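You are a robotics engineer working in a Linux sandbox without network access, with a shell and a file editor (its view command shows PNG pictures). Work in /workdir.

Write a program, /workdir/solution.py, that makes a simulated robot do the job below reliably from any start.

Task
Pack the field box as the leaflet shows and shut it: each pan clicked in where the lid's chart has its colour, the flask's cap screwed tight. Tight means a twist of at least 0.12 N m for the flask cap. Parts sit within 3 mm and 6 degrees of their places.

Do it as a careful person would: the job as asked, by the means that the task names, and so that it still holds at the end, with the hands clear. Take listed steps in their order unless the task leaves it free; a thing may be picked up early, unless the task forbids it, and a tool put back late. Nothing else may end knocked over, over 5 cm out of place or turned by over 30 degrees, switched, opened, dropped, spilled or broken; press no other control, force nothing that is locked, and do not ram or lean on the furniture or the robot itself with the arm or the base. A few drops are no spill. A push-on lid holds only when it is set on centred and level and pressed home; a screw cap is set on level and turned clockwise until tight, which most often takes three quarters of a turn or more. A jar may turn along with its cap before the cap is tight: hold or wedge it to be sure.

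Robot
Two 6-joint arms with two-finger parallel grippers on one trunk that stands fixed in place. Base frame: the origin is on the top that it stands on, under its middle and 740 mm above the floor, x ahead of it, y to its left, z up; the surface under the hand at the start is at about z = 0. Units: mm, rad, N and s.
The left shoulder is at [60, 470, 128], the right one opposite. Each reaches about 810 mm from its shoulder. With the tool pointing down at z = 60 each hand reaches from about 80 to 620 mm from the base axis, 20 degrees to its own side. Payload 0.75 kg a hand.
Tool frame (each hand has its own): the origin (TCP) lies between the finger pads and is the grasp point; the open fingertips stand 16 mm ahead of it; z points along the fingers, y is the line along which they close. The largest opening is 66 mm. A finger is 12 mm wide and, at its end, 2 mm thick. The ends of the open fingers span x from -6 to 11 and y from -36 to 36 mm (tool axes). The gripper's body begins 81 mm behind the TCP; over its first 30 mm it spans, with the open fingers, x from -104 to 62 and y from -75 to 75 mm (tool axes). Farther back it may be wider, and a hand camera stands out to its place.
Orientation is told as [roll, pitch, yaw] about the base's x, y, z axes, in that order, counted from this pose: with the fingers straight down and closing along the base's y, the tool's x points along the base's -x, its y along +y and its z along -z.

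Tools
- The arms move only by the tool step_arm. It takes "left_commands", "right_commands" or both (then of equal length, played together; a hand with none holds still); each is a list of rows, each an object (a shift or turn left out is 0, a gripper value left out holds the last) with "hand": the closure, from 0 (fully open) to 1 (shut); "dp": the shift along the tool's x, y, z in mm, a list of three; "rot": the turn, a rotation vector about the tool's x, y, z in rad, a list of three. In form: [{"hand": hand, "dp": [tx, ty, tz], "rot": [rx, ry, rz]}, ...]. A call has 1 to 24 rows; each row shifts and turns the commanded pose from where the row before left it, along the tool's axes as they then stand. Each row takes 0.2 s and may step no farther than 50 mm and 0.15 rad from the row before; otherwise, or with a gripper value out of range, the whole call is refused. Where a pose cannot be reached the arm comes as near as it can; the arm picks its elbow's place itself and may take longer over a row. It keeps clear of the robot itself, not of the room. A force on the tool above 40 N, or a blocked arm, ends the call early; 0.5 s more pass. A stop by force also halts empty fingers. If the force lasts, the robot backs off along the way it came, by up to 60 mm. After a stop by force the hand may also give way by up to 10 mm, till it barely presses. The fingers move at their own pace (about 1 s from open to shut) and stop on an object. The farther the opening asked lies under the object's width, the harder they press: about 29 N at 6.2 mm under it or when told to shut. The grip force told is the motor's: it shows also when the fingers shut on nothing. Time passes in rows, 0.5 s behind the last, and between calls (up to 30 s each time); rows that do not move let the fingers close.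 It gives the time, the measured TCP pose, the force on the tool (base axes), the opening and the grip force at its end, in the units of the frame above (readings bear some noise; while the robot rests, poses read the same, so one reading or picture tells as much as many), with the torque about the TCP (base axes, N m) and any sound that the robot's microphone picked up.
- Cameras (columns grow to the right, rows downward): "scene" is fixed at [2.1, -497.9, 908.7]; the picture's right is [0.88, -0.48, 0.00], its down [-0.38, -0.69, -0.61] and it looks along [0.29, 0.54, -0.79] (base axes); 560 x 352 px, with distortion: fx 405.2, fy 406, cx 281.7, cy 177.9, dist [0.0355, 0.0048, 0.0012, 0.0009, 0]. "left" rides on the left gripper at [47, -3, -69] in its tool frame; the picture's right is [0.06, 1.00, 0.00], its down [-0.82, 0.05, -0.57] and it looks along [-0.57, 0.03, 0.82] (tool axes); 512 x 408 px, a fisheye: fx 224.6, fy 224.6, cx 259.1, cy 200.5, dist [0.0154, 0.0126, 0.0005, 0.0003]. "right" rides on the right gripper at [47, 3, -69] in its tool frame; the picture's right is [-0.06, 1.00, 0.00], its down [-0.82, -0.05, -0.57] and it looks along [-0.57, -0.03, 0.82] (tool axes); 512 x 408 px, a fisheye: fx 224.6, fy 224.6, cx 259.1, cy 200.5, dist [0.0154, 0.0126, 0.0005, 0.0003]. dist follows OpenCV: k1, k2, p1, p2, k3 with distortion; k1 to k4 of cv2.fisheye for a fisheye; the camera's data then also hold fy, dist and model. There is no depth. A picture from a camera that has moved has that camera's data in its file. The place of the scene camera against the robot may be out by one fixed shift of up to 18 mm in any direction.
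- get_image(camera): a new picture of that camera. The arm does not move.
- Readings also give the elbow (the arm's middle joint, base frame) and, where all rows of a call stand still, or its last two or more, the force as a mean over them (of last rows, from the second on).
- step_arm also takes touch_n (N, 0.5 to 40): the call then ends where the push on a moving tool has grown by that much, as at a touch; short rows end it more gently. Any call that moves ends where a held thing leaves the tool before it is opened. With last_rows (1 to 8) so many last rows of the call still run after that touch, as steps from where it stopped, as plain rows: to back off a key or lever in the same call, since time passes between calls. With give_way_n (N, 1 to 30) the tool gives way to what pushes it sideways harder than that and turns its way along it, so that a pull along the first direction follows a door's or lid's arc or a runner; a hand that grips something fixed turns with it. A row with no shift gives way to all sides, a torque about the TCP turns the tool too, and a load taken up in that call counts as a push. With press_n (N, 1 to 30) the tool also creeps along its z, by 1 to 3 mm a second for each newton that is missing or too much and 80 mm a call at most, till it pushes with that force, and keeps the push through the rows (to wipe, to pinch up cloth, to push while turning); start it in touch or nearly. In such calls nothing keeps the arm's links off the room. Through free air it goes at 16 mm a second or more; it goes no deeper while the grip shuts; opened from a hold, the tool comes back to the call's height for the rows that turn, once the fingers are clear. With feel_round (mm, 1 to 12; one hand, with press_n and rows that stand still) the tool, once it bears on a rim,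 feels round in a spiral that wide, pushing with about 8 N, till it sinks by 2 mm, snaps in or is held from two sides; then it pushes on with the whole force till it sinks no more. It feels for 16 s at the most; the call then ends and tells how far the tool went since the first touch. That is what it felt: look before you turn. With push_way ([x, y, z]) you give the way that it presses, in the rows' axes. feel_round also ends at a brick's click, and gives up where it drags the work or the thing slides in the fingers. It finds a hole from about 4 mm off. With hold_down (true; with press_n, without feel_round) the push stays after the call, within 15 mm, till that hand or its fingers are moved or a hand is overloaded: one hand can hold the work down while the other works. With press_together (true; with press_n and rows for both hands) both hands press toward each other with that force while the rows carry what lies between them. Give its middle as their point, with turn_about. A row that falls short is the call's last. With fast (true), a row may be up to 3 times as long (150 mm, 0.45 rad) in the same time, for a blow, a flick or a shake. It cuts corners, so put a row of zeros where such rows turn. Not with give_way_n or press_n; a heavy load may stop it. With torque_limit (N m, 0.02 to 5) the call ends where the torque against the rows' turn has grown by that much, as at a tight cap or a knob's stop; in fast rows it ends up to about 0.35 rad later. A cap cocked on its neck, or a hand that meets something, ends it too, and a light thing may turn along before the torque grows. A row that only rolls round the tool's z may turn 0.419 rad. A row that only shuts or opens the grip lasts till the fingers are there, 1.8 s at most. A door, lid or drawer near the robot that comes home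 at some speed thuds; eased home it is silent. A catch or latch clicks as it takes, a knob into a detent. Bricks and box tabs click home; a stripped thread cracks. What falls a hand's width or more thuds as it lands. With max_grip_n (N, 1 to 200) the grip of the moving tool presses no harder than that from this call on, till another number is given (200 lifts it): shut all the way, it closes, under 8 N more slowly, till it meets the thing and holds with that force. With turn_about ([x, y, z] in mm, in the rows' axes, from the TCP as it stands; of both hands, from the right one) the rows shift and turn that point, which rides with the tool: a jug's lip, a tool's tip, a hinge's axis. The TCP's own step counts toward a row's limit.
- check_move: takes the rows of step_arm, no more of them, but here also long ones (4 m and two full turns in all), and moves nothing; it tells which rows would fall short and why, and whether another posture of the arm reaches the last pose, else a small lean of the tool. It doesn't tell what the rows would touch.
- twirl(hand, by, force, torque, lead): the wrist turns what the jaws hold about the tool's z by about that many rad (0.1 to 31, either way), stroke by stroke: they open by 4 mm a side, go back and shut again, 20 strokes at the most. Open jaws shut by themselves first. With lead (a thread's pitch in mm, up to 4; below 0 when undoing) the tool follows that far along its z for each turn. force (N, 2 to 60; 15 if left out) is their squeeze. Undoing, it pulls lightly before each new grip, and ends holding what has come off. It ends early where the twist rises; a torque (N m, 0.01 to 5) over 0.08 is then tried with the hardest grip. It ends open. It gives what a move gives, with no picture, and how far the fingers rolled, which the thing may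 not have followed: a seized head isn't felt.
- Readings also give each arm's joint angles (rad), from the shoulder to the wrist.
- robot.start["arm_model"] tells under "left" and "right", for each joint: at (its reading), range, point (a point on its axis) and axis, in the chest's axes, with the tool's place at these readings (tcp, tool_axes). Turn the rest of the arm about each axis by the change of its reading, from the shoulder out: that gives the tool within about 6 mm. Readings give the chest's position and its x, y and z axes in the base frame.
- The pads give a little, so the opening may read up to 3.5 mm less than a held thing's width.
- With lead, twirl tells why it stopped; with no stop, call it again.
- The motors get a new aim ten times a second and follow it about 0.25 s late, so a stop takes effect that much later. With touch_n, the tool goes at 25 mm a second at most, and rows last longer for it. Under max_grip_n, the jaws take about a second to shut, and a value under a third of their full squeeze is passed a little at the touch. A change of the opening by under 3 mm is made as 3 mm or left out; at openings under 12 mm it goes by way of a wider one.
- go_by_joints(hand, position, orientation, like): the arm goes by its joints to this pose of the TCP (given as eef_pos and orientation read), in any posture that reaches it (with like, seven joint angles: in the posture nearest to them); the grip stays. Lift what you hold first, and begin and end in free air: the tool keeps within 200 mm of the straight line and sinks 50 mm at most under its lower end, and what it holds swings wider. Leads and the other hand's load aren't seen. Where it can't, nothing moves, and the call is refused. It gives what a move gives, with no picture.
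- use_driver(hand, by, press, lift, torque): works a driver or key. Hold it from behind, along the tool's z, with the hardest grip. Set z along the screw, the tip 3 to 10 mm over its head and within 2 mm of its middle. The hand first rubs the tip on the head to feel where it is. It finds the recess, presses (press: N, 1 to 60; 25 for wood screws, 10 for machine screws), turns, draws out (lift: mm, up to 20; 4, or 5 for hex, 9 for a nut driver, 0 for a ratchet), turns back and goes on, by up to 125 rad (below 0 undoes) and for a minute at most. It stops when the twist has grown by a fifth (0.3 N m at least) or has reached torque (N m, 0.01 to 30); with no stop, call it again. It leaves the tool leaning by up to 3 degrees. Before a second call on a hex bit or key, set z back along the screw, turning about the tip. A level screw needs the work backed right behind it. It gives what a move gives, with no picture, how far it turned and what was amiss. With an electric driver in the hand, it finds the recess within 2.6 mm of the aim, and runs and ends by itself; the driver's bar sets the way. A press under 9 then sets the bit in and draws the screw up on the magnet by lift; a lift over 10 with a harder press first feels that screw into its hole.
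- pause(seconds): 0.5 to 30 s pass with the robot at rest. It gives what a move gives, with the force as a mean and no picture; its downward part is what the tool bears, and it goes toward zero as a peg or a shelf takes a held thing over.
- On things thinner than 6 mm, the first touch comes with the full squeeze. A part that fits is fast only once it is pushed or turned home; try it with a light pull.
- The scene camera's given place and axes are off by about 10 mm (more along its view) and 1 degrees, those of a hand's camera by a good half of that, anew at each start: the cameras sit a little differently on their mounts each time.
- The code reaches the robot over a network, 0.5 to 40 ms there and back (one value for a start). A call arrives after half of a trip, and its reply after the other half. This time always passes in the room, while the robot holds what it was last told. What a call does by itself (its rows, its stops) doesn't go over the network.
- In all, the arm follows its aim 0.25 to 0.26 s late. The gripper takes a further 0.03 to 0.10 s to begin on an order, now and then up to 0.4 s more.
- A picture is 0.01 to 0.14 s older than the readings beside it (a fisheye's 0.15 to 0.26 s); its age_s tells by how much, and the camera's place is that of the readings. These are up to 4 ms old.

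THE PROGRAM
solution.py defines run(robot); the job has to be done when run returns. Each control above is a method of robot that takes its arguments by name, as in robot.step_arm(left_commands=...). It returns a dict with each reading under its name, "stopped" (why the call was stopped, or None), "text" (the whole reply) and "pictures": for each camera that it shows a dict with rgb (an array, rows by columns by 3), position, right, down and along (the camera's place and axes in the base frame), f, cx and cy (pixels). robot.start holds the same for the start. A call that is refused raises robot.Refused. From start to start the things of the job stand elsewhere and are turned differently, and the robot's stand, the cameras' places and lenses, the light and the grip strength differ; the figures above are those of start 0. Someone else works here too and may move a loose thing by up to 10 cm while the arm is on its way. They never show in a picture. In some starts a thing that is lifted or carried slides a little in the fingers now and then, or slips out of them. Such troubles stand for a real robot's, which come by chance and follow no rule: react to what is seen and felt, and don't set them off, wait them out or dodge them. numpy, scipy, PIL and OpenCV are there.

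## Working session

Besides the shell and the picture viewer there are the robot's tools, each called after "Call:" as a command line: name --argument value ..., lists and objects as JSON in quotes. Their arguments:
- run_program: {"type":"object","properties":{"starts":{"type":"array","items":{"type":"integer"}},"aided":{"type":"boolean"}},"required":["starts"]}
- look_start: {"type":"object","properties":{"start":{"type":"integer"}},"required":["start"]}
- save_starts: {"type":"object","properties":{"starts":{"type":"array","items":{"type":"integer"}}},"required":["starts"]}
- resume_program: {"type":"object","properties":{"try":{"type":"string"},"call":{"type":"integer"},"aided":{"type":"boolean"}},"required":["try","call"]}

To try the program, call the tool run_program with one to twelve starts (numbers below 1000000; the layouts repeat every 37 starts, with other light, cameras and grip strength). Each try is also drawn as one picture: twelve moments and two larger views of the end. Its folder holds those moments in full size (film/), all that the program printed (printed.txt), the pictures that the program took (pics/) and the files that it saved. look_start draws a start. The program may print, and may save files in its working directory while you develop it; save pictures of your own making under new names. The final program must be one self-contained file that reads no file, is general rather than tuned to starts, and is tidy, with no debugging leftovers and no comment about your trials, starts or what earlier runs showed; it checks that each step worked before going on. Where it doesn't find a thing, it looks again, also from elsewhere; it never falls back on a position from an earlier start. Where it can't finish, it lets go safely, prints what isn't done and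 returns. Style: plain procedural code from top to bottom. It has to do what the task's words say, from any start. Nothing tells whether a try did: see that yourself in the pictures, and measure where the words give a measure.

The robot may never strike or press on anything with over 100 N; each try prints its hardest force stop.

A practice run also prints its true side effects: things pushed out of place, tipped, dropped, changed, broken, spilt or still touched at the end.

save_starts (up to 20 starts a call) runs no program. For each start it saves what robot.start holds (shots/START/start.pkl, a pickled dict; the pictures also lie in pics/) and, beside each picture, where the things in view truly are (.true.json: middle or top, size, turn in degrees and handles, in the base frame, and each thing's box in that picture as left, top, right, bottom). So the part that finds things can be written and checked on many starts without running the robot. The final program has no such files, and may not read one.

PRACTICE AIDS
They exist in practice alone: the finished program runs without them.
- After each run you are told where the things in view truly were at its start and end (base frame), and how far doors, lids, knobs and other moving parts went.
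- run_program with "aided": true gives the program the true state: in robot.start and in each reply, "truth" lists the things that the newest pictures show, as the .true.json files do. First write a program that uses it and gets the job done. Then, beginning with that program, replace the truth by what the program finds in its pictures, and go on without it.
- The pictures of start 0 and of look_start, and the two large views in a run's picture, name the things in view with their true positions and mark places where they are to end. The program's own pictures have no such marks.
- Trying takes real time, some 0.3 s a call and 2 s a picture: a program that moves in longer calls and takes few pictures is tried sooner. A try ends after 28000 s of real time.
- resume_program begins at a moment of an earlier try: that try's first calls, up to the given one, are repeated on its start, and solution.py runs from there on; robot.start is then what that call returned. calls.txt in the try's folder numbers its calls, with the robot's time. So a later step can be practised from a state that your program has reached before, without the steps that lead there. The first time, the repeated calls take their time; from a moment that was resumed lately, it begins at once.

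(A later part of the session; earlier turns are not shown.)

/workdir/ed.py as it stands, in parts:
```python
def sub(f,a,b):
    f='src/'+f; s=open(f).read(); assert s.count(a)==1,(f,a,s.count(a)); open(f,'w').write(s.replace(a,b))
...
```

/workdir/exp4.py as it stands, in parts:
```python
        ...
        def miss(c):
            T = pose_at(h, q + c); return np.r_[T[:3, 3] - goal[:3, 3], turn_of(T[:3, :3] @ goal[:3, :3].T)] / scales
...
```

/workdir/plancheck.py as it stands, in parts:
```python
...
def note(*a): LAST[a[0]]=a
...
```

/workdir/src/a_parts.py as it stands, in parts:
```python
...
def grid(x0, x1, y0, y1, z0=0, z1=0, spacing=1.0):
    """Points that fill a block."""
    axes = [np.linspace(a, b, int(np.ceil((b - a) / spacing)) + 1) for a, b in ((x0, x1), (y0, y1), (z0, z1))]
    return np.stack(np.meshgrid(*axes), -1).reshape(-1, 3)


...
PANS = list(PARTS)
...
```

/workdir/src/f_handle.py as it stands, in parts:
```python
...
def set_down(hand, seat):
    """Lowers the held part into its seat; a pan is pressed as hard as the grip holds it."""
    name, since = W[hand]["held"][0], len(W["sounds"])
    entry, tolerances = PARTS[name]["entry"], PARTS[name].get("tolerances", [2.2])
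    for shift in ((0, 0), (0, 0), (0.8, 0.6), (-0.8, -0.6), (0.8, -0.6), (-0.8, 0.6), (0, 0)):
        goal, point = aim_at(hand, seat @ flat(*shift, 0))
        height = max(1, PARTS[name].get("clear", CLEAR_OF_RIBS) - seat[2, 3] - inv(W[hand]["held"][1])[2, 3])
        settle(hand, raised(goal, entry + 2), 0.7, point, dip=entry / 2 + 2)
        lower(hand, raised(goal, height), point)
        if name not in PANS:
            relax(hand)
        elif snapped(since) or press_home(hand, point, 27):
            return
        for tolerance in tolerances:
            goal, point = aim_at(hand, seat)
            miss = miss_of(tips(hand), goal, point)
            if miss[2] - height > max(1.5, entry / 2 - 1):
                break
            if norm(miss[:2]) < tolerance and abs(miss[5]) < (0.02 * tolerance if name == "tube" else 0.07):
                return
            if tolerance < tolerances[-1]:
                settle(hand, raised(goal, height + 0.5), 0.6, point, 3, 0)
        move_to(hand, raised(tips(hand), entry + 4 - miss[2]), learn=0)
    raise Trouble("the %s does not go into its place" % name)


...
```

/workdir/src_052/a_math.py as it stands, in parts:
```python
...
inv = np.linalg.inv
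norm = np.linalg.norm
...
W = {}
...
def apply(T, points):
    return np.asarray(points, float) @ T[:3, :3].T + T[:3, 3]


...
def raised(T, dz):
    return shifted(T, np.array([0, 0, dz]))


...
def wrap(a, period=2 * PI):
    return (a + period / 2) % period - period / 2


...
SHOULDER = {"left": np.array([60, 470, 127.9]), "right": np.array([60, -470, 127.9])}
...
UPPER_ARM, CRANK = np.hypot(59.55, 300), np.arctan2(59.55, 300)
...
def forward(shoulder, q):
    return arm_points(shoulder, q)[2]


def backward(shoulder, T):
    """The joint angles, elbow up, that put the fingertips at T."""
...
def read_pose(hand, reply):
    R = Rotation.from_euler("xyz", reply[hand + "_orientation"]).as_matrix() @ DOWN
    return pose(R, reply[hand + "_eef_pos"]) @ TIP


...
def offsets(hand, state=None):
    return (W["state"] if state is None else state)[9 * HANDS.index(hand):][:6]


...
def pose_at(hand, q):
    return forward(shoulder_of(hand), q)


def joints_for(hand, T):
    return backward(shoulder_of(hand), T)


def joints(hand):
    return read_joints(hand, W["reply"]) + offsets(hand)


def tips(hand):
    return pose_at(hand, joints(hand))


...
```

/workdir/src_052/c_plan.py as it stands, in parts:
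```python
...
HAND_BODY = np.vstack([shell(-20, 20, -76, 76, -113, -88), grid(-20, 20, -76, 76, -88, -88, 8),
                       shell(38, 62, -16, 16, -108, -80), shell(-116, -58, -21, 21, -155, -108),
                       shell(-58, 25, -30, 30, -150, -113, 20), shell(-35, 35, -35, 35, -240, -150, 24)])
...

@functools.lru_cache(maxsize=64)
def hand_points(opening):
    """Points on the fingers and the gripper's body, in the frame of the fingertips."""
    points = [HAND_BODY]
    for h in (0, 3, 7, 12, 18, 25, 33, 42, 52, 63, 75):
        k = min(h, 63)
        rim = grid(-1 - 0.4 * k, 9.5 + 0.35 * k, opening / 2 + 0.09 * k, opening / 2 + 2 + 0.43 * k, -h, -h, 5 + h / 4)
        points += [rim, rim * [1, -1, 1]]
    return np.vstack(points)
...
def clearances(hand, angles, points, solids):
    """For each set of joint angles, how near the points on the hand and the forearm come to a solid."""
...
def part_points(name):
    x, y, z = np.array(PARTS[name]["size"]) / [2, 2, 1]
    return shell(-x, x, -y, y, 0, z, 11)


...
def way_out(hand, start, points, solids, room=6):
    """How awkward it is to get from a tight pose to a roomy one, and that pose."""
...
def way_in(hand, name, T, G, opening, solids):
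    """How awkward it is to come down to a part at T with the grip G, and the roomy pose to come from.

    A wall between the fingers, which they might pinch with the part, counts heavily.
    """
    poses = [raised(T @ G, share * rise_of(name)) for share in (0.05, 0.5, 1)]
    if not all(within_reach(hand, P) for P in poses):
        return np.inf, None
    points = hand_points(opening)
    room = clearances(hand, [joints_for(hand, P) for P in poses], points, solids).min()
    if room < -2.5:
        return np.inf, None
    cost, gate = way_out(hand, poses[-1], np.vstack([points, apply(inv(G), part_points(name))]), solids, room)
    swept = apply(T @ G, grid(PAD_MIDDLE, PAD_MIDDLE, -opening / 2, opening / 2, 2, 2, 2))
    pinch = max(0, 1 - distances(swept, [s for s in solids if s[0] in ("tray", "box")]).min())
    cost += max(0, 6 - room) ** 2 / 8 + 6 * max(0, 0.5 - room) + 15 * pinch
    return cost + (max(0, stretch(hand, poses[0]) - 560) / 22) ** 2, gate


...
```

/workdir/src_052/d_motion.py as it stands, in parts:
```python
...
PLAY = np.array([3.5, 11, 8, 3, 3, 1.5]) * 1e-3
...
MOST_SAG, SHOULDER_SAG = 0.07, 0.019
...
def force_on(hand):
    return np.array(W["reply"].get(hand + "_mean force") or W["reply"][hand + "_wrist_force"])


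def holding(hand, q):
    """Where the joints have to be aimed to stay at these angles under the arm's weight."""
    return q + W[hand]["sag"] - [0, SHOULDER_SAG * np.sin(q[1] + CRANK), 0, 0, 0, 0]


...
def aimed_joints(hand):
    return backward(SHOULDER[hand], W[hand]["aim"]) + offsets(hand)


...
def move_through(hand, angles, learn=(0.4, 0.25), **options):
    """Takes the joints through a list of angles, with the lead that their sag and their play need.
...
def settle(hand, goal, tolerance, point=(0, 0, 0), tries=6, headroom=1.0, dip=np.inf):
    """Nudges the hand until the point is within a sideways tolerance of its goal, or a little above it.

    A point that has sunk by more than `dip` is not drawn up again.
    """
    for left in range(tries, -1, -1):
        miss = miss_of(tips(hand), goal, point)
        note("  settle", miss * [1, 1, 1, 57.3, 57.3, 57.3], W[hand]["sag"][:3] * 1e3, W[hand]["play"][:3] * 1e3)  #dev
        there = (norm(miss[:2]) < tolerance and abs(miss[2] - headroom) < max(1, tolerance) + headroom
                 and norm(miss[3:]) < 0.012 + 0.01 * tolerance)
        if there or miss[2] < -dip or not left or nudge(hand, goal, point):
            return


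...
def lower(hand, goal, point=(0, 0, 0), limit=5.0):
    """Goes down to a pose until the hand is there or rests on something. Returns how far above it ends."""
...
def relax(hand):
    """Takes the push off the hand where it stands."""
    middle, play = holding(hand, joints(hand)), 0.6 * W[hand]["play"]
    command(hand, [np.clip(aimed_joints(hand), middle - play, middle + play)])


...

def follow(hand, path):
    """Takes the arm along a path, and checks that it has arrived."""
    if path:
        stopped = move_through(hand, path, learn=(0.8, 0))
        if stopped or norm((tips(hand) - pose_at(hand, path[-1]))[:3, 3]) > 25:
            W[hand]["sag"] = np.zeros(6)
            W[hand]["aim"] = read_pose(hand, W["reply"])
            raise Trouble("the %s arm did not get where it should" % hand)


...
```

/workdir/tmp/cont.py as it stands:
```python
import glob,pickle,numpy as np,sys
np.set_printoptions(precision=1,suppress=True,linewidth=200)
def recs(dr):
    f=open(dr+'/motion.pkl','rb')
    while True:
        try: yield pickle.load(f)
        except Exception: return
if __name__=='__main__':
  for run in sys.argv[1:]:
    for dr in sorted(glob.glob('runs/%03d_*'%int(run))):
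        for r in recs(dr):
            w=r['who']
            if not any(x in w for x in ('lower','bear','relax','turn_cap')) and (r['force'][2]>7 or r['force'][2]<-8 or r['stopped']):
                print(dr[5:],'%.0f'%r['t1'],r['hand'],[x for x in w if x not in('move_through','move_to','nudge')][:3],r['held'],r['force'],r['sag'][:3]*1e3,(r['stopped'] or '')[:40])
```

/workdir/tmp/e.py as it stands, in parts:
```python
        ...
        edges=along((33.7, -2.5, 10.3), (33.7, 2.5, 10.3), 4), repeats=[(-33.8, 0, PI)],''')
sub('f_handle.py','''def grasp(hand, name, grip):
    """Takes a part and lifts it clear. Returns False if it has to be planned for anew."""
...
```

```bash
cd /workdir && awk '$1>=775 && $1<=812' runs/048_start13/log.txt | cut -c1-170; echo; awk '$1>=815 && $1<=880' runs/052_start65/log.txt | cut -c1-170; python3 - <<'E'
import sys; sys.path.insert(0,'/workdir/tmp')
from cont import *
for dr,a,b in (('runs/048_start13',775,797),('runs/052_start65',825,860)):
    for r in recs('/workdir/'+dr):
        if a<r['t1']<b: print('%.1f'%r['t1'],r['hand'],r['who'][:4],len(r['aims']),'q1',np.round(r['q1']*57.3),'aim-q',(r['aims'][-1]-r['q1'])*1e3,'sag',r['sag']*1e3,r['force'])
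E
```

```text
 775.9 look 92 right [ 168.56 -250.44   59.99]
 775.9 seen brush 0.93 (array([ 0.1 ,  0.87, -0.49]), np.float64(0.0)) ([167.0, -245.0, 18.0], -95.0, 5, [12.0, 23.0], array([ 24.72, 315.22,  18.  ]))
 775.9   settle [ 1.32 -3.83 32.34 -1.05  0.55 -0.05] [ -4.31 -23.62  14.59] [ 5.87 13.8   4.8 ]
 777.6   settle [ 1.07 -0.49  0.35 -0.07  0.05 -0.04] [ -2.32 -23.66  15.24] [ 5.95 13.77  5.21]
 777.6   settle [ 1.07 -0.49 14.85 -0.07  0.05 -0.04] [ -2.32 -23.66  15.24] [ 5.95 13.77  5.21]
 778.6   settle [ 0.75  0.24 -0.21  0.04 -0.45 -0.22] [ -3.81 -23.51  14.68] [ 5.02 13.87  4.85]
 779.5 closed 9.70 22.40
 781.4 path 25 0.00 [20. 20.]
 793.4 look 93 right [ 98.55 118.92  49.98]
 793.4 held 0.93 [-0.12  0.07  0.6   0.09 -0.02 -0.14]
 793.4   settle [-21.49  25.31  42.35   0.53   0.13   0.2 ] [ -3.2  -46.11  70.  ] [ 5.59 12.01  6.09]
 795.0   settle [ 5.77 -7.39 -2.79 -0.42  0.1  -0.43] [  1.64 -36.93  48.66] [2.57 6.6  4.8 ]
 796.1   lower [-0.45 -3.53  6.8   0.28  0.07  0.04] [-0.6  -6.11  0.32]
 797.3   lower [ 0.05 -0.48  3.57  0.28  0.06  0.03] [-0.94 -8.18 -0.39]
 798.4   lower [0.25 0.86 3.13 0.45 0.07 0.09] [-0.48 -0.93  8.76]
 802.7 plan brush 0.80 0.80 ('left', 7) [-3.45  0.    2.8  -3.13  0.    0.27] None
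 802.7 path 19 0.00 [17.62 20.  ]

 815.4 look 103 left [191.2    9.33  57.65]
 815.4   box 123 126 [-0.28  0.26  0.26  0.9  -0.63  0.26] None
 815.4 after tube 1.00 [ 1.46  0.94  0.49 -1.68 -0.26  0.81] ([168.0, -2.0, 13.0], -171.0, 5, [4.0, 22.0], array([54.51, 26.94, 13.  ]))
 815.4 ===== brush
 815.4 plan brush 2.40 2.40 ('right', 8) [15.45  0.    1.59 -0.   -2.97 -0.  ] None
 830.5 look 104 right [ 177.55 -231.15   57.62]
 830.5 seen brush 0.92 (array([2.28, 0.53, 0.45]), np.float64(0.0)) ([183.0, -215.0, 18.0], -90.0, 5, [12.0, 23.0], array([ 76.72, 239.31,  18.  ]))
 830.5   settle [-5.83 -1.74 28.72 -1.65  0.48 -0.83] [-10.23  14.77 -20.31] [ 2.58 14.65  9.16]
 832.3   settle [ 1.63 -0.27  0.49 -0.12 -0.18 -0.47] [ -9.45  14.79 -19.34] [ 2.1  14.67  9.77]
 833.2   settle [-0.76 -0.75  0.72 -0.21  0.33  0.08] [ -9.45  14.79 -19.34] [ 2.1  14.67  9.77]
 833.2   settle [-0.76 -0.75 15.22 -0.21  0.33  0.08] [ -9.45  14.79 -19.34] [ 2.1  14.67  9.77]
 834.1   settle [ 0.78 -0.19  0.25 -0.07  0.01 -0.48] [ -9.45  14.75 -18.73] [ 2.1  14.64 10.15]
 835.0 closed 9.60 32.50
 836.9 path 23 0.00 [20. 20.]
 850.0 look 105 right [226.26  43.21 175.43]
 850.0   box 140 146 [-1.8   0.98 -0.94 -0.15  0.46  0.6 ] None
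 852.1 look 106 right [243.9   90.14  57.58]
 852.1 held 0.94 [-1.29  0.1   2.41  0.06  0.08 -0.09]
 852.1   box 127 133 [ 0.09 -0.03 -0.17 -0.33  0.14  0.5 ] None
 853.6   settle [-0.66 -0.99  2.57 -0.13  0.18 -0.05] [ -6.47  36.17 -70.  ] [ 2.16 12.04  6.79]
 853.6 look 107 right [237.15  91.14  21.51]
 853.6 held 0.94 [ 0.05 -0.02 -0.13  0.01  0.07  0.  ]
 853.6   box 129 136 [ 0.39 -0.07 -0.25 -0.34  0.34  0.01] None
 853.6 hover [ 0.47  0.75 12.59  0.14 -0.09  0.04] [16.65 -0.06 -0.84] ([251.0, 93.0, 26.0], -170.0, 4, [20.0, 32.0], array([-43.73, -52.2 ,  26.  ]))
 853.6   settle [-0.31 -0.84  4.59 -0.16  0.06  0.04] [ -6.47  36.17 -70.  ] [ 2.16 12.04  6.79]
 854.9   settle [-0.82 -0.73 -1.24 -0.44  0.07  0.1 ] [ -6.47  35.49 -70.  ] [ 2.16 11.62  6.79]
 855.8   settle [ 0.43 -0.54 -2.09 -0.42 -0.1   0.1 ] [ -6.47  33.92 -70.  ] [ 2.16 12.6   6.79]
 856.7   settle [ 0.23 -0.62  0.79 -0.43 -0.04 -0.18] [ -6.47  32.72 -66.65] [ 2.16 13.34  6.79]
 857.8   lower [-1.19 -0.56  0.87 -0.88  0.3   0.15] [-2.36 -7.76  1.45]
 859.0   lower [-0.88  0.04  0.9  -0.15 -0.   -0.09] [0.17 4.47 5.13]
 859.9 look 108 right [237.28  92.01  11.04]
 859.9 held 0.94 [ 0.05 -0.01  0.17 -0.04  0.    0.01]
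 859.9   box 121 124 [-0.03 -0.1   0.67  0.38  0.01  0.  ] None
 859.9 hover [ 0.61 -0.2   1.58 -0.04  0.07 -0.05] [16.59 -0.06 -1.01] ([252.0, 94.0, 16.0], -170.0, 3, [10.0, 22.0], array([-44.89, -53.01,  16.  ]))
 863.9 look 109 right [235.85  92.31  61.4 ]
 863.9   box 139 143 [-0.08 -0.1   0.5  -0.45 -0.39  0.15] None
 863.9 after brush 1.00 [ 1.17 -0.22 -0.02  0.02  0.31 -0.2 ] ([252.0, 94.0, 16.0], -170.0, 3, [10.0, 21.0], array([-44.89, -53.01,  16.  ]))
 863.9 ===== eraser
 863.9 plan eraser 2.11 2.11 ('left', 2) [3.5  0.   7.   0.   3.14 0.  ] None
 863.9 path 6 0.00 [20. 20.]
 879.4 look 110 left [384.59 286.76  57.45]
 879.4 seen eraser 1.00 (array([ 3.9 ,  2.47, -2.53]), np.float64(0.0)) ([384.0, 282.0, 12.0], 0.0, 0, [4.0, 20.0], array([-207.53, -215.23,   12.  ]))
 879.4   settle [-2.46  1.77 35.12  0.05  0.2  -0.4 ] [ 4.13 -1.06 -3.48] [ 4.4  14.62  4.8 ]
775.9 right ['move_through', 'follow', 'travel', 'grasp'] 22 q1 [ 64. -13. 135.   1.  58. 157.] aim-q [  3.8 -12.1  19.7   6.9 -13.4   3.2] sag [-13.1 -11.9  13.3   7.9  -3.9 -15.3] [0.3 0.1 1.6]
777.6 right ['move_through', 'move_to', 'nudge', 'settle'] 2 q1 [ 64.  -9. 138.   1.  49. 157.] aim-q [  6.5 -10.9  21.    6.6 -14.8   4.1] sag [ -4.3 -23.6  14.6   7.5 -10.   -1.2] [-0.2  0.1  2.6]
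778.6 right ['move_through', 'move_to', 'nudge', 'settle'] 1 q1 [ 65.  -7. 140.   1.  46. 158.] aim-q [ -0.1 -11.2  19.   16.5  -8.7 -11.5] sag [ -2.3 -23.7  15.2   7.5 -11.2   0.6] [0.9 0.5 1.9]
780.3 right ['move_through', 'move_to', 'back_off', 'grasp'] 1 q1 [ 64. -10. 139.   1.  49. 158.] aim-q [  1.9 -31.1   7.5  12.6  -2.8  -6.3] sag [ -3.8 -23.5  14.7  11.3  -9.2  -5.1] [ 0.6  0.6 -3.5]
781.4 right ['move_through', 'move_to', 'back_off', 'grasp'] 2 q1 [ 65. -14. 135.   1.  57. 158.] aim-q [  3.5 -29.3   4.9  12.2   2.   -5.8] sag [ -3.8 -23.5  14.7  11.3  -9.2  -5.1] [ 1.5  0.3 -2.1]
793.4 right ['move_through', 'follow', 'go_to_spot', 'lay_down'] 33 q1 [86. 58. 25.  1. 95. -6.] aim-q [  2.3 -58.2  83.5  11.8 -45.6  -0.4] sag [ -2.9 -20.5  12.7  11.3  -5.5  -5. ] [-0.7 -5.  -0.2]
795.0 right ['move_through', 'move_to', 'nudge', 'settle'] 3 q1 [84. 48. 53.  1. 78. -8.] aim-q [  3.3 -51.9  22.7   7.4 -15.4   3.3] sag [ -3.2 -46.1  70.   10.2 -34.2  -0.6] [ 0.5  2.4 -1.7]
796.1 right ['move_through', 'move_to', 'nudge', 'lower'] 1 q1 [84. 49. 52.  1. 77. -8.] aim-q [  4.7 -18.7   8.6   6.7 -11.7   3.6] sag [  1.6 -36.9  48.7  10.2 -25.    1.3] [-0.6 -6.1  0.3]
830.5 right ['move_through', 'follow', 'travel', 'go_over'] 20 q1 [ 61. -14. 137.   5.  50. 148.] aim-q [-11.2  26.3 -11.   32.4 -12.3 -25.3] sag [  4.   31.9 -21.1  13.3  -2.9   9.3] [0.3 0.6 2. ]
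832.3 right ['move_through', 'move_to', 'nudge', 'settle'] 2 q1 [ 59. -10. 140.   7.  41. 145.] aim-q [-10.9  28.9  -8.7  36.8 -12.7 -32.5] sag [-10.2  14.8 -20.3  25.2  -7.3 -19.6] [0.8 0.8 2.6]
833.2 right ['move_through', 'nudge', 'settle', 'grasp'] 1 q1 [ 59. -10. 140.   7.  42. 144.] aim-q [ -9.6  15.5 -19.5  32.7  -8.9 -25.9] sag [ -9.5  14.8 -19.3  28.1  -7.9 -24.2] [-0.2  1.4 -3.4]
834.1 right ['move_through', 'move_to', 'nudge', 'settle'] 1 q1 [ 59.  -8. 141.   8.  38. 144.] aim-q [ -5.8  28.   -8.   35.8 -14.7 -35.4] sag [ -9.5  14.8 -19.3  27.9 -10.  -23.9] [0.5 0.4 2.1]
835.8 right ['move_through', 'move_to', 'back_off', 'grasp'] 1 q1 [ 59. -11. 140.   7.  41. 144.] aim-q [ -8.8  12.7 -29.7  24.6  -2.2 -22.4] sag [ -9.5  14.7 -18.7  29.1 -10.7 -27.5] [-0.7 -0.1 -3.5]
836.9 right ['move_through', 'move_to', 'back_off', 'grasp'] 2 q1 [ 59. -15. 136.   6.  50. 145.] aim-q [ -8.2  13.2 -24.5  24.9  -8.  -24. ] sag [ -9.5  14.7 -18.7  29.1 -10.7 -27.5] [-0.5  0.  -2.9]
850.0 right ['move_through', 'follow', 'travel', 'bring'] 38 q1 [  74.   38.   40.   -4.   98. -103.] aim-q [-12.4  32.3 -77.1  16.6  26.4 -11.3] sag [ -9.5  19.6 -17.   29.5 -11.  -27.1] [-2.7 -8.3 -3.1]
852.1 right ['move_through', 'follow', 'travel', 'bring'] 5 q1 [  76.   51.   38.  -10.   86. -113.] aim-q [ -2.7  30.9 -85.8  18.8  27.2 -11.8] sag [-13.5  32.2 -57.9  23.   16.3 -12.4] [-2.3 -9.2 -0.8]
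853.6 right ['move_through', 'move_to', 'bring', 'put_in'] 2 q1 [  76.   52.   44.  -10.   80. -112.] aim-q [ -4.2  31.8 -70.   23.6  28.7  -8.5] sag [ -6.6  35.5 -70.   23.6  27.6  -9.9] [-0.1  1.8  3. ]
854.9 right ['move_through', 'nudge', 'settle', 'set_down'] 1 q1 [  76.   52.   44.  -10.   79. -112.] aim-q [ -7.7  29.4 -70.6  20.2  24.3  -7. ] sag [ -6.5  36.2 -70.   22.6  29.3 -10.3] [-1.3 -1.   1.2]
855.8 right ['move_through', 'nudge', 'settle', 'set_down'] 1 q1 [  76.   52.   44.  -10.   79. -112.] aim-q [ -5.5   2.9 -69.2  17.9  24.5  -4.9] sag [ -6.5  35.5 -70.   22.6  28.2 -10.3] [-0.5 -2.7 -1.8]
856.7 right ['move_through', 'nudge', 'settle', 'set_down'] 1 q1 [  76.   52.   44.  -10.   80. -111.] aim-q [ -6.6   1.3 -61.6  28.9  16.9  -8.2] sag [ -6.5  33.9 -70.   22.5  27.8  -9.1] [-1.1 -4.4 -1.2]
857.8 right ['move_through', 'nudge', 'lower', 'set_down'] 1 q1 [  76.   53.   44.  -10.   80. -112.] aim-q [ -7.3  24.6 -64.   24.5  15.4  -8.4] sag [ -6.5  32.7 -66.6  22.5  23.7  -9.8] [-2.4 -7.8  1.4]
859.0 right ['move_through', 'move_to', 'nudge', 'lower'] 1 q1 [  76.   52.   45.  -10.   78. -111.] aim-q [-10.5   0.3 -50.8  18.2   7.4  -9.2] sag [ -6.5  31.  -65.6  21.5  21.7  -8.4] [0.2 4.5 5.1]
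859.9 right ['relax', 'set_down', 'put_in', 'move_part'] 1 q1 [  76.   52.   45.  -10.   78. -111.] aim-q [ -7.9   8.3 -63.6  22.7  23.   -9.9] sag [ -6.5  32.7 -66.6  22.5  23.7  -9.8] [ 0.8  4.  -0.2]
```

```bash
cd /workdir && cat > tmp/drift.py <<'E'
import sys; sys.path.insert(0,'.'); sys.path.insert(0,'tmp')
from dev import *
from cont import recs
E0=[];E1=[];J0=[];J1=[]
for run in sys.argv[1:]:
  for dr in sorted(glob.glob('runs/%03d_*'%int(run))):
    for r in recs(dr):
        if 'follow' in r['who'] and not r['stopped'] and len(r['aims'])>8:
            S=SHOULDER[r['hand']]; a0,a1,sag,q1=r['a0'],r['aims'][-1],r['sag'],r['q1']
            d=r['aims'][-1]-r['aims'][-3]; way=np.sign(d)*(abs(d)>0.002)
            hold=lambda a:a+[0,SHOULDER_SAG*np.sin(a[1]+CRANK),0,0,0,0]-way*PLAY
            p0=hold(a1-sag)
            T=forward(S,a0-sag)@inv(forward(S,a0))@forward(S,a1)
            b=backward(S,T); b=a1+wrap(b-a1); p1=hold(b)
            J0.append(wrap(p0-q1)); J1.append(wrap(p1-q1))
            E0.append(norm((forward(S,p0)-forward(S,q1))[:3,3])); E1.append(norm((forward(S,p1)-forward(S,q1))[:3,3]))
print(len(E0))
for E,J in ((E0,J0),(E1,J1)):
    print('mm',np.percentile(E,[50,90,99,100]),'mrad mean',np.mean(J,0)*1e3,'sd',np.std(J,0)*1e3,'max',abs(np.array(J)).max(0)*1e3)
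E
python3 tmp/drift.py 46 47 48 52 53; grep -n "def backward" -A32 src/a_math.py; grep -n "def read_joints" -A8 src/a_math.py;  grep -n "^def joints\b" -A4 src/a_math.py
```

```text
1218
mm [ 2.9  5.7 10.6 28.1] mrad mean [ 0.4 -0.1  0.4  0.2 -0.3  0. ] sd [ 7.7  7.9 11.1  8.5  7.5  8.1] max [ 44.   46.3  85.7 106.2  70.2  54.6]
mm [ 3.   5.2  7.9 31. ] mrad mean [ 0.4 -1.8 -0.9  0.4 -0.2 -0.1] sd [ 7.2  5.8 10.1  8.4  6.8  7.3] max [32.  24.8 85.7 39.4 48.6 34.1]
147:def backward(shoulder, T):
148-    """The joint angles, elbow up, that put the fingertips at T."""
149-    w = T[:3, 3] - (WRIST_TO_TCP + TCP_TO_TIP) * T[:3, 2] - shoulder
150-    swing = np.arctan2(w[1], w[0])
151-    cosine = (w @ w - UPPER_ARM ** 2 - FOREARM ** 2) / (2 * UPPER_ARM * FOREARM)
152-    bend = np.arccos(np.clip(cosine, -1, 1))
153-    lean = np.arctan2(np.hypot(w[0], w[1]), w[2]) - np.arctan2(
154-        FOREARM * np.sin(bend), UPPER_ARM + FOREARM * np.cos(bend))
155-    M = (rot_z(swing) @ rot_y(lean + bend)).T @ T[:3, :3]
156-    return np.array([swing, lean - CRANK, bend + CRANK, np.arctan2(M[1, 2], M[0, 2]),
157-                     np.arccos(np.clip(M[2, 2], -1, 1)), np.arctan2(M[2, 1], -M[2, 0])])
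158-
159-
160-def read_pose(hand, reply):
161-    R = Rotation.from_euler("xyz", reply[hand + "_orientation"]).as_matrix() @ DOWN
162-    return pose(R, reply[hand + "_eef_pos"]) @ TIP
163-
164-
165-def read_joints(hand, reply):
166-    return backward(SHOULDER[hand], read_pose(hand, reply))
167-
168-
169-# W["state"] holds what the pictures have taught: for each arm its true joint angles
170-# minus their readings and the shift of its shoulder, then the box's x, y and yaw.
171-ARM_SPREAD = [0.025, 0.02, 0.025, 0.05, 0.04, 0.05, 6, 6, 2]
172-
173-
174-def offsets(hand, state=None):
175-    return (W["state"] if state is None else state)[9 * HANDS.index(hand):][:6]
176-
177-
178-def shoulder_of(hand, state=None):
179-    return SHOULDER[hand] + (W["state"] if state is None else state)[9 * HANDS.index(hand) + 6:][:3]
165:def read_joints(hand, reply):
166-    return backward(SHOULDER[hand], read_pose(hand, reply))
167-
168-
169-# W["state"] holds what the pictures have taught: for each arm its true joint angles
170-# minus their readings and the shift of its shoulder, then the box's x, y and yaw.
171-ARM_SPREAD = [0.025, 0.02, 0.025, 0.05, 0.04, 0.05, 6, 6, 2]
172-
173-
194:def joints(hand):
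195-    return read_joints(hand, W["reply"]) + offsets(hand)
196-
197-
198-def tips(hand):
```

```bash
cd /workdir && cat > tmp/drift2.py <<'E'
import sys; sys.path.insert(0,'.'); sys.path.insert(0,'tmp')
from dev import *
from cont import recs
R=[(dr,r) for run in sys.argv[1:] for dr in sorted(glob.glob('runs/%03d_*'%int(run))) for r in recs(dr) if 'follow' in r['who'] and not r['stopped'] and len(r['aims'])>8]
for k in (None,99,3,2,1.5,1,0):
    E=[];J=[]
    for dr,r in R:
        S=SHOULDER[r['hand']]; a0,a1,sag,q1,q0=r['a0'],r['aims'][-1],r['sag'],r['q1'],r['q0']
        d=r['aims'][-1]-r['aims'][-3]; way=np.sign(d)*(abs(d)>0.002)
        hold=lambda a:a+[0,SHOULDER_SAG*np.sin(a[1]+CRANK),0,0,0,0]-way*PLAY
        here=q0-[0,SHOULDER_SAG*np.sin(q0[1]+CRANK),0,0,0,0]
        if k is None: p=hold(a1-sag)
        else:
            s=here+np.clip(wrap(a0-sag-here),-k*PLAY,k*PLAY)
            b=backward(S,forward(S,s)@inv(forward(S,a0))@forward(S,a1)); p=hold(a1+wrap(b-a1))
        J.append(wrap(p-q1)); E.append(norm((forward(S,p)-forward(S,q1))[:3,3]))
    print(k,'mm',np.percentile(E,[50,90,99,100]),'sd',np.std(J,0)*1e3,[(R[i][0][5:],round(R[i][1]['t1']),round(E[i])) for i in np.argsort(E)[-4:]])
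E
python3 tmp/drift2.py 46 47 48 52 53
```

```text
None mm [ 2.9  5.7 10.6 28.1] sd [ 7.7  7.9 11.1  8.5  7.5  8.1] [('052_start65', 741, 15), ('052_start65', 876, 18), ('053_start42', 684, 23), ('053_start42', 852, 28)]
99 mm [ 3.   5.2  7.9 31. ] sd [ 7.2  5.8 10.1  8.4  6.8  7.3] [('053_start77', 57, 10), ('048_start11', 465, 12), ('053_start42', 684, 13), ('053_start42', 852, 31)]
3 mm [ 3.   5.2  7.6 11.6] sd [7.2 5.8 9.7 8.3 6.6 7.1] [('052_start65', 1031, 10), ('053_start77', 620, 10), ('053_start77', 57, 10), ('048_start11', 465, 12)]
2 mm [ 3.   5.2  7.5 11.7] sd [7.1 5.8 9.8 8.3 6.6 7.1] [('053_start77', 620, 10), ('053_start77', 57, 10), ('052_start65', 1031, 10), ('048_start11', 465, 12)]
1.5 mm [ 2.9  5.2  7.5 11.5] sd [7.2 5.8 9.9 8.3 6.7 7.2] [('048_start11', 29, 9), ('053_start77', 620, 10), ('053_start77', 57, 10), ('048_start11', 465, 11)]
1 mm [ 2.9  5.3  7.8 11.1] sd [ 7.6  6.  10.1  8.7  6.8  7.7] [('048_start11', 29, 9), ('053_start77', 620, 10), ('053_start77', 57, 10), ('048_start11', 465, 11)]
0 mm [ 3.9  7.6 11.9 19.3] sd [10.8 10.4 12.7 13.1  8.1 11.4] [('053_start77', 57, 14), ('048_start13', 793, 14), ('052_start64', 936, 14), ('048_start11', 465, 19)]
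```

```bash
cd /workdir && cp -r src src_053 && cat plancheck.py && python3 - <<'E'
from ed import *
sub('d_motion.py','''def follow(hand, path):
    """Takes the arm along a path, and checks that it has arrived."""
    if path:
        stopped = move_through(hand, path, learn=(0.8, 0))
        if stopped or norm((tips(hand) - pose_at(hand, path[-1]))[:3, 3]) > 25:
            W[hand]["sag"] = np.zeros(6)
            W[hand]["aim"] = read_pose(hand, W["reply"])
            raise''','''def true_up(hand):
    """The aim is only reckoned, and drifts. Sets it right by the learnt sag and by where the free arm stands."""
    middle = holding(hand, joints(hand))
    aimed = middle + np.clip(wrap(aimed_joints(hand) - middle), -2 * PLAY, 2 * PLAY) - W[hand]["sag"]
    W[hand].update(aim=forward(SHOULDER[hand], aimed - offsets(hand)), sag=np.zeros(6))


def follow(hand, path):
    """Takes the arm along a path, and checks that it has arrived."""
    if path:
        true_up(hand)
        stopped = move_through(hand, path, learn=(0.8, 0))
        true_up(hand)
        if stopped or norm((tips(hand) - pose_at(hand, path[-1]))[:3, 3]) > 25:
            raise''')
sub('d_motion.py','''    A point that has sunk by more than `dip` is not drawn up again.
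    """
    for left in range(tries, -1, -1):
''','''    A point that has sunk by more than `dip` is not drawn up again. A hand that meets something stays there.
    """
    learnt = {key: W[hand][key] for key in ("sag", "play")}
    for left in range(tries, -1, -1):
        if force_on(hand)[2] > 12:
            note("  settle met something", force_on(hand))  #dev
            W[hand].update(learnt)
            return relax(hand)
''')
sub('f_handle.py','''        lower(hand, raised(goal, height), point)
        if name not in PANS:
''','''        if lower(hand, raised(goal, height), point) > entry + 3 or name not in PANS:
''')
sub('f_handle.py','''raised(tips(hand), entry + 4 - miss[2])''','''raised(tips(hand), max(3, entry + 4 - miss[2]))''')
sub('c_plan.py','''@functools.lru_cache(maxsize=64)
def hand_points(opening):
    """Points on the fingers and the gripper's body, in the frame of the fingertips."""
    points = [HAND_BODY]
    for h in (0, 3, 7, 12, 18, 25, 33, 42, 52, 63, 75):
        k = min(h, 63)
        rim = grid(-1 - 0.4 * k, 9.5 + 0.35 * k, opening / 2 + 0.09 * k, opening / 2 + 2 + 0.43 * k, -h, -h, 5 + h / 4)
''','''@functools.lru_cache(maxsize=64)
def hand_points(opening, fine=False):
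    """Points on the fingers and the gripper's body, in the frame of the fingertips. No pin fits between fine ones."""
    points = [HAND_BODY]
    for h in [*(range(0, 45, 3) if fine else (0, 3, 7, 12, 18, 25, 33, 42)), 52, 63, 75]:
        k, spacing = min(h, 63), 4 if fine and h < 45 else 5 + h / 4
        rim = grid(-1 - 0.4 * k, 9.5 + 0.35 * k, opening / 2 + 0.09 * k, opening / 2 + 2 + 0.43 * k, -h, -h, spacing)
''')
sub('c_plan.py','''    points = hand_points(opening)
    room = clearances(hand, [joints_for(hand, P) for P in poses], points, solids).min()
    if room < -2.5:
        return np.inf, None
    cost, gate = way_out(hand, poses[-1], np.vstack([points, apply(inv(G), part_points(name))]), solids, room)
''','''    room = clearances(hand, [joints_for(hand, P) for P in poses], hand_points(opening, True), solids).min()
    if room < -2.5:
        return np.inf, None
    points = np.vstack([hand_points(opening), apply(inv(G), part_points(name))])
    cost, gate = way_out(hand, poses[-1], points, solids, room)
''')
E
grep -n "hand_points" src/*.py | cut -c1-160
```

```text
exec(open('dev.py').read())
import json,glob
NAMES={'white gouache tube':'tube','water flask':'flask','pocket sponge':'sponge','pink eraser':'eraser','pocket brush':'brush','mixing insert':'insert'}
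def setup(n):
    fresh(n); th={}
    for f in glob.glob(f'shots/{n}/pics/*.true.json'):
        for t in json.load(open(f))['things']: th[NAMES.get(t['name'],t['name'])]=t
    b=th.pop('field box'); W['state'][18:]=*b['centre'][:2],np.radians(b['yaw']); W['lid']=LID_OPEN
    for k,t in th.items():
        if k in PARTS: W['loose'][k]=flat(*t['centre'][:2],np.radians(t['yaw'])+(PI/2 if k in PANS or k=='tube' else 0),t['foot_top_z'][0])
    on=[T[:2,3] for k,T in W['loose'].items() if k in PANS+['tube','eraser'] and T[2,3]>2]
    c=(np.min(on,0)+np.max(on,0))/2; c[0]=np.max(on,0)[0]-84
    W['trays']=[flat(*c,0)]
    r=[W['loose'][k][:2,3] for k in ('flask','sponge','insert','brush') if k in W['loose']]
    W['trays'].append(flat(*(np.mean(r,0)+[-8,0]),0))
    if 'sponge' in W['loose'] and 'flask' in W['loose']: W['loose']['cap']=flat(*(W['loose']['sponge']+W['loose']['flask'])[:2,3]/2,0,4)
    W['rests']=W['loose'].get('brush')
    W['seats'].update(zip(PANS,PAN_SOCKETS)); W['seats']['cap']=raised(W['seats']['flask'],CAP_ON)
LAST={}
def note(*a): LAST[a[0]]=a
if __name__=='__main__':
  for n in map(int,sys.argv[1:]):
    setup(n); out=[]; t0=time.time()
    for name in PANS+["flask","cap","sponge","tube","brush","eraser","insert"]:
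        s=''
        if name in W['loose']:
          try:
            for i in range(3):
                h,index,spot=plan_move(name)
                s+='%s%.0f'%(h[0],LAST['plan'][2])
                if spot is None: break
                W['loose'][name]=spot; s+='>'
          except Trouble as e: s+='XX'
          del W['loose'][name]
        else: s='-'
        W['boxed'][name]=W['seats'][name]
        if name=='cap':
            try: h,lean,yaws=plan_strokes(); s+='[%s %.0f %d c%.0f]'%(h[0],np.degrees(lean),10*(len(yaws)-1),LAST['strokes'][1][0])
            except Trouble: s+='[XX]'
        out.append(s if name in PANS else name[:2]+':'+s)
    try: h,t=plan_push(); out.append('lid %s u%d y%.0f l%.0f c%.0f'%(h[0],t[0],np.degrees(t[1]),np.degrees(t[2]),LAST['push'][1][0]))
    except Trouble: out.append('lid XX')
    print(n,'%4.0f'%np.degrees(W['state'][20]),' '.join(out),'%.0fs'%(time.time()-t0),flush=True)
src/c_plan.py:23:def hand_points(opening, fine=False):
src/c_plan.py:127:    room = clearances(hand, [joints_for(hand, P) for P in poses], hand_points(opening, True), solids).min()
src/c_plan.py:130:    points = np.vstack([hand_points(opening), apply(inv(G), part_points(name))])
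src/d_motion.py:176:    points, held = hand_points(opening_of(hand)), W[hand]["held"]
src/g_close.py:19:                and clearances(hand, [joints_for(hand, P)], hand_points(ROUND_CAP), solids)[0] > 2)
src/g_close.py:120:                room = min(*clearances(hand, path, hand_points(0), solids),
src/g_close.py:121:                           *clearances(hand, path[:1], hand_points(0), lid_solids()) + 8)
```

```bash
cd /workdir && mkdir -p tmp/old && cd tmp/old && ln -sfn ../../src_053 src && ln -sfn ../../shots shots && cp ../../dev.py ../../plancheck.py ../../sheet.py . && cd ../.. && export OMP_NUM_THREADS=1 OPENBLAS_NUM_THREADS=1 && ( (cd tmp/old && timeout 560 python3 plancheck.py $(seq 0 36) > ../pc_old.txt 2>&1) & timeout 560 python3 plancheck.py $(seq 0 36) > tmp/pc_new.txt 2>&1; wait ); paste -d'\n' tmp/pc_old.txt tmp/pc_new.txt
```

```text
0  -96 l8 l0 l0 l0 l0 l0 l0 l0 l0 - fl:r3 ca:r0[r 0 110 c5] sp:r0 tu:l1 br:r2 er:l0 in:r3 lid l u-70 y0 l-15 c7 16s
0  -96 l8 l0 l0 l0 l0 l0 l0 l0 l0 - fl:r3 ca:r0[r 0 110 c5] sp:r0 tu:l1 br:r2 er:l0 in:r3 lid l u-70 y0 l-15 c7 20s
1 -175 l4 l0 l1 l0 l0 l0 l1 l0 l0 - fl:r2 ca:r0[r 0 110 c5] sp:r0 tu:l2 br:r8>l0 er:l0 in:r3 lid r u35 y90 l15 c2 26s
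1 -175 l4 l0 l1 l0 l1 l1 l1 l0 l0 - fl:r2 ca:r0[r 0 110 c5] sp:r0 tu:l2 br:r8>l0 er:l0 in:r3 lid r u35 y90 l15 c2 32s
2  -93 l15 l0 l0 l0 l0 l0 l0 l0 l0 - fl:r3 ca:r0[r 0 110 c5] sp:r0 tu:l6 br:r2 er:l0 in:r3 lid l u-70 y180 l0 c4 21s
2  -93 l15 l0 l0 l0 l1 l0 l0 l0 l0 - fl:r3 ca:r0[r 0 110 c5] sp:r0 tu:l7 br:r2 er:l0 in:r3 lid l u-70 y180 l0 c4 26s
3  -12 l1 l0 l0 l0 l0 l1 l1 l0 l0 - fl:r3 ca:r1[l 0 110 c5] sp:r0 tu:l3 br:r0 er:l1 in:r1 lid l u0 y180 l0 c1 27s
3  -12 l1 l0 l0 l0 l1 l1 l1 l0 l0 - fl:r3 ca:r1[l 0 110 c5] sp:r0 tu:l3 br:r0 er:l1 in:r1 lid l u0 y180 l0 c1 34s
4   18 l4 l1 l8 l0 l0 l7 l1 l0 l0 - fl:r7 ca:r3[l 10 130 c5] sp:r2 tu:l5 br:r0 er:l0 in:r1 lid l u0 y180 l0 c1 37s
4   18 l4 l1 l8 l0 l0 l7 l1 l0 l0 - fl:r7 ca:r3[l 10 130 c5] sp:r2 tu:l5 br:r0 er:l0 in:r1 lid l u0 y180 l0 c1 43s
5  -12 l4 l0 l2 l0 l0 l1 l1 l0 l0 - fl:r3 ca:r1[l 10 130 c5] sp:r0 tu:l4 br:r0 er:l0 in:r1 lid l u0 y0 l0 c1 33s
5  -12 l4 l0 l2 l0 l1 l1 l1 l0 l0 - fl:r3 ca:r1[l 10 130 c5] sp:r0 tu:l5 br:r0 er:l0 in:r1 lid l u0 y0 l0 c1 40s
6  -91 l8 l0 l0 l0 l0 l0 l1 l0 l0 - fl:r3 ca:r0[r 0 110 c5] sp:r0 tu:l3 br:r0 er:l0 in:r1 lid l u-35 y180 l0 c2 18s
6  -91 l8 l0 l0 l0 l1 l0 l1 l0 l0 - fl:r3 ca:r0[r 0 110 c5] sp:r0 tu:l3 br:r0 er:l0 in:r1 lid l u-35 y180 l0 c2 22s
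7  169 l1 l0 l0 l0 l0 l0 l1 l0 l0 - fl:r7 ca:r1[l 20 80 c9] sp:r0 tu:l2 br:r8>l1 er:l0 in:r1 lid r u0 y270 l-15 c2 25s
7  169 l1 l0 l0 l0 l1 l0 l1 l0 l0 - fl:r7 ca:r1[l 20 80 c9] sp:r0 tu:l2 br:r8>l1 er:l0 in:r1 lid r u0 y270 l-15 c2 31s
8  -86 l7 l0 l0 l0 l0 l0 l0 l0 l0 - fl:r3 ca:r0[r 0 110 c5] sp:r0 tu:l2 br:r1 er:l0 in:r3 lid l u-35 y180 l0 c3 17s
8  -86 l7 l0 l0 l0 l1 l0 l0 l0 l0 - fl:r3 ca:r0[r 0 110 c5] sp:r0 tu:l2 br:r1 er:l0 in:r3 lid l u-35 y180 l0 c3 21s
9  170 l1 l0 l0 l0 l0 l0 l0 l0 l0 - fl:r7 ca:r1[l 20 50 c12] sp:r1 tu:l2 br:r1 er:l0 in:r1 lid r u0 y180 l0 c1 21s
9  170 l1 l0 l0 l0 l1 l0 l0 l0 l0 - fl:r7 ca:r1[l 20 50 c12] sp:r1 tu:l2 br:r1 er:l0 in:r1 lid r u0 y180 l0 c1 28s
10 -173 l1 l0 l2 l0 l0 l0 l0 l0 l0 - fl:r2 ca:r0[r 0 110 c5] sp:r0 tu:l5 br:r6 er:l0 in:r1 lid r u0 y90 l15 c2 23s
10 -173 l1 l0 l2 l0 l1 l0 l0 l0 l0 - fl:r2 ca:r0[r 0 110 c5] sp:r0 tu:l5 br:r6 er:l0 in:r1 lid r u0 y90 l15 c2 29s
11    2 l16 l0 l1 l0 l0 l5 l1 l0 l0 - fl:r4 ca:r2[l 10 130 c5] sp:r1 tu:l19>l2 br:r0 er:l0 in:r1 lid l u0 y0 l0 c1 37s
11    2 l16 l0 l1 l0 l1 l5 l1 l0 l0 - fl:r4 ca:r2[l 10 130 c5] sp:r1 tu:l19>l2 br:r0 er:l0 in:r1 lid l u0 y0 l0 c1 44s
12  -94 l3 l0 l0 l0 l0 l0 l1 l0 l0 - fl:r3 ca:r0[r 0 110 c5] sp:r0 tu:l4 br:r0 er:l0 in:r1 lid l u-70 y180 l0 c3 15s
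12  -94 l3 l0 l0 l0 l0 l0 l1 l0 l0 - fl:r3 ca:r0[r 0 110 c5] sp:r0 tu:l4 br:r0 er:l0 in:r1 lid l u-70 y180 l0 c3 19s
13  162 l1 l1 l0 l0 l0 l0 l1 l0 l0 - fl:r3 ca:r0[r 10 130 c5] sp:r1 tu:l2 br:r9>l1 er:l0 in:r1 lid r u0 y270 l-15 c2 34s
13  162 l1 l1 l0 l0 l1 l1 l1 l0 l0 - fl:r3 ca:r0[r 10 130 c5] sp:r1 tu:l2 br:r9>l1 er:l0 in:r1 lid r u0 y270 l-15 c2 43s
14  -81 l6 l0 l0 l0 l0 l0 l0 l0 l0 - fl:r2 ca:r0[r 0 110 c5] sp:r0 tu:l4 br:r1 er:l0 in:r4 lid l u-35 y180 l0 c2 18s
14  -81 l6 l0 l0 l0 l1 l0 l0 l0 l0 - fl:r2 ca:r0[r 0 110 c5] sp:r0 tu:l6 br:r1 er:l0 in:r4 lid l u-35 y180 l0 c2 23s
15  -92 l5 l0 l10>l0 l0 l0 l0 l0 l0 l0 - fl:r2 ca:r0[r 0 110 c5] sp:r0 tu:l4 br:r1 er:l0 in:r2 lid l u-35 y180 l15 c5 19s
15  -92 l5 l0 l10>l0 l0 l0 l0 l0 l0 l0 - fl:r2 ca:r0[r 0 110 c5] sp:r0 tu:l4 br:r1 er:l0 in:r2 lid l u-35 y180 l15 c5 22s
16  178 l1 l0 l0 l0 l0 l0 l0 l0 l0 - fl:r7 ca:r0[r 0 110 c5] sp:r0 tu:l2 br:r8 er:l0 in:r1 lid r u0 y90 l15 c2 26s
16  178 l1 l0 l0 l0 l0 l0 l0 l0 l0 - fl:r7 ca:r0[r 0 110 c5] sp:r0 tu:l2 br:r8 er:l0 in:r1 lid r u0 y90 l15 c2 32s
17  -91 l20>l1 l0 l0 l0 l0 l0 l0 l0 l0 - fl:r3 ca:r0[r 0 110 c5] sp:r0 tu:l4 br:r1 er:l0 in:r1 lid l u-35 y180 l15 c5 17s
17  -91 l20>l1 l0 l0 l0 l0 l0 l0 l0 l0 - fl:r3 ca:r0[r 0 110 c5] sp:r0 tu:l4 br:r1 er:l0 in:r1 lid l u-35 y180 l15 c5 20s
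18 -167 l3 l0 l1 l0 l0 l0 l0 l0 l0 - fl:r2 ca:r0[r 0 110 c5] sp:r0 tu:l5 br:r10>l0 er:l0 in:r3 lid r u35 y90 l15 c2 37s

19  -95 l4 l0 l0 l0 l0 l0 l0 l0 l0 - fl:r3 ca:r0[r 0 110 c5] sp:r0 tu:l1 br:r0 er:l0 in:r1 lid l u-70 y180 l0 c3 16s

20  -92 l1 l0 l3 l0 l0 l1 l0 l0 l0 - fl:r2 ca:r0[r 0 110 c5] sp:r0 tu:l2 br:r2 er:l0 in:r3 lid l u-35 y180 l0 c2 23s

21  -85 l1 l0 l0 l0 l0 l0 l0 l0 l0 - fl:r2 ca:r0[r 0 110 c5] sp:r0 tu:l5 br:r0 er:l1 in:r1 lid l u-70 y180 l0 c4 14s

22  -99 l1 l0 l1 l0 l0 l0 l0 l0 l0 - fl:r3 ca:r0[r 0 110 c5] sp:r0 tu:l1 br:r2 er:l0 in:r3 lid l u-35 y180 l15 c5 18s

23  -88 l1 l0 l13>l0 l0 l0 l0 l1 l0 l0 - fl:r3 ca:r0[r 0 110 c5] sp:r0 tu:l4 br:r0 er:l0 in:r1 lid l u-35 y180 l0 c2 20s
```

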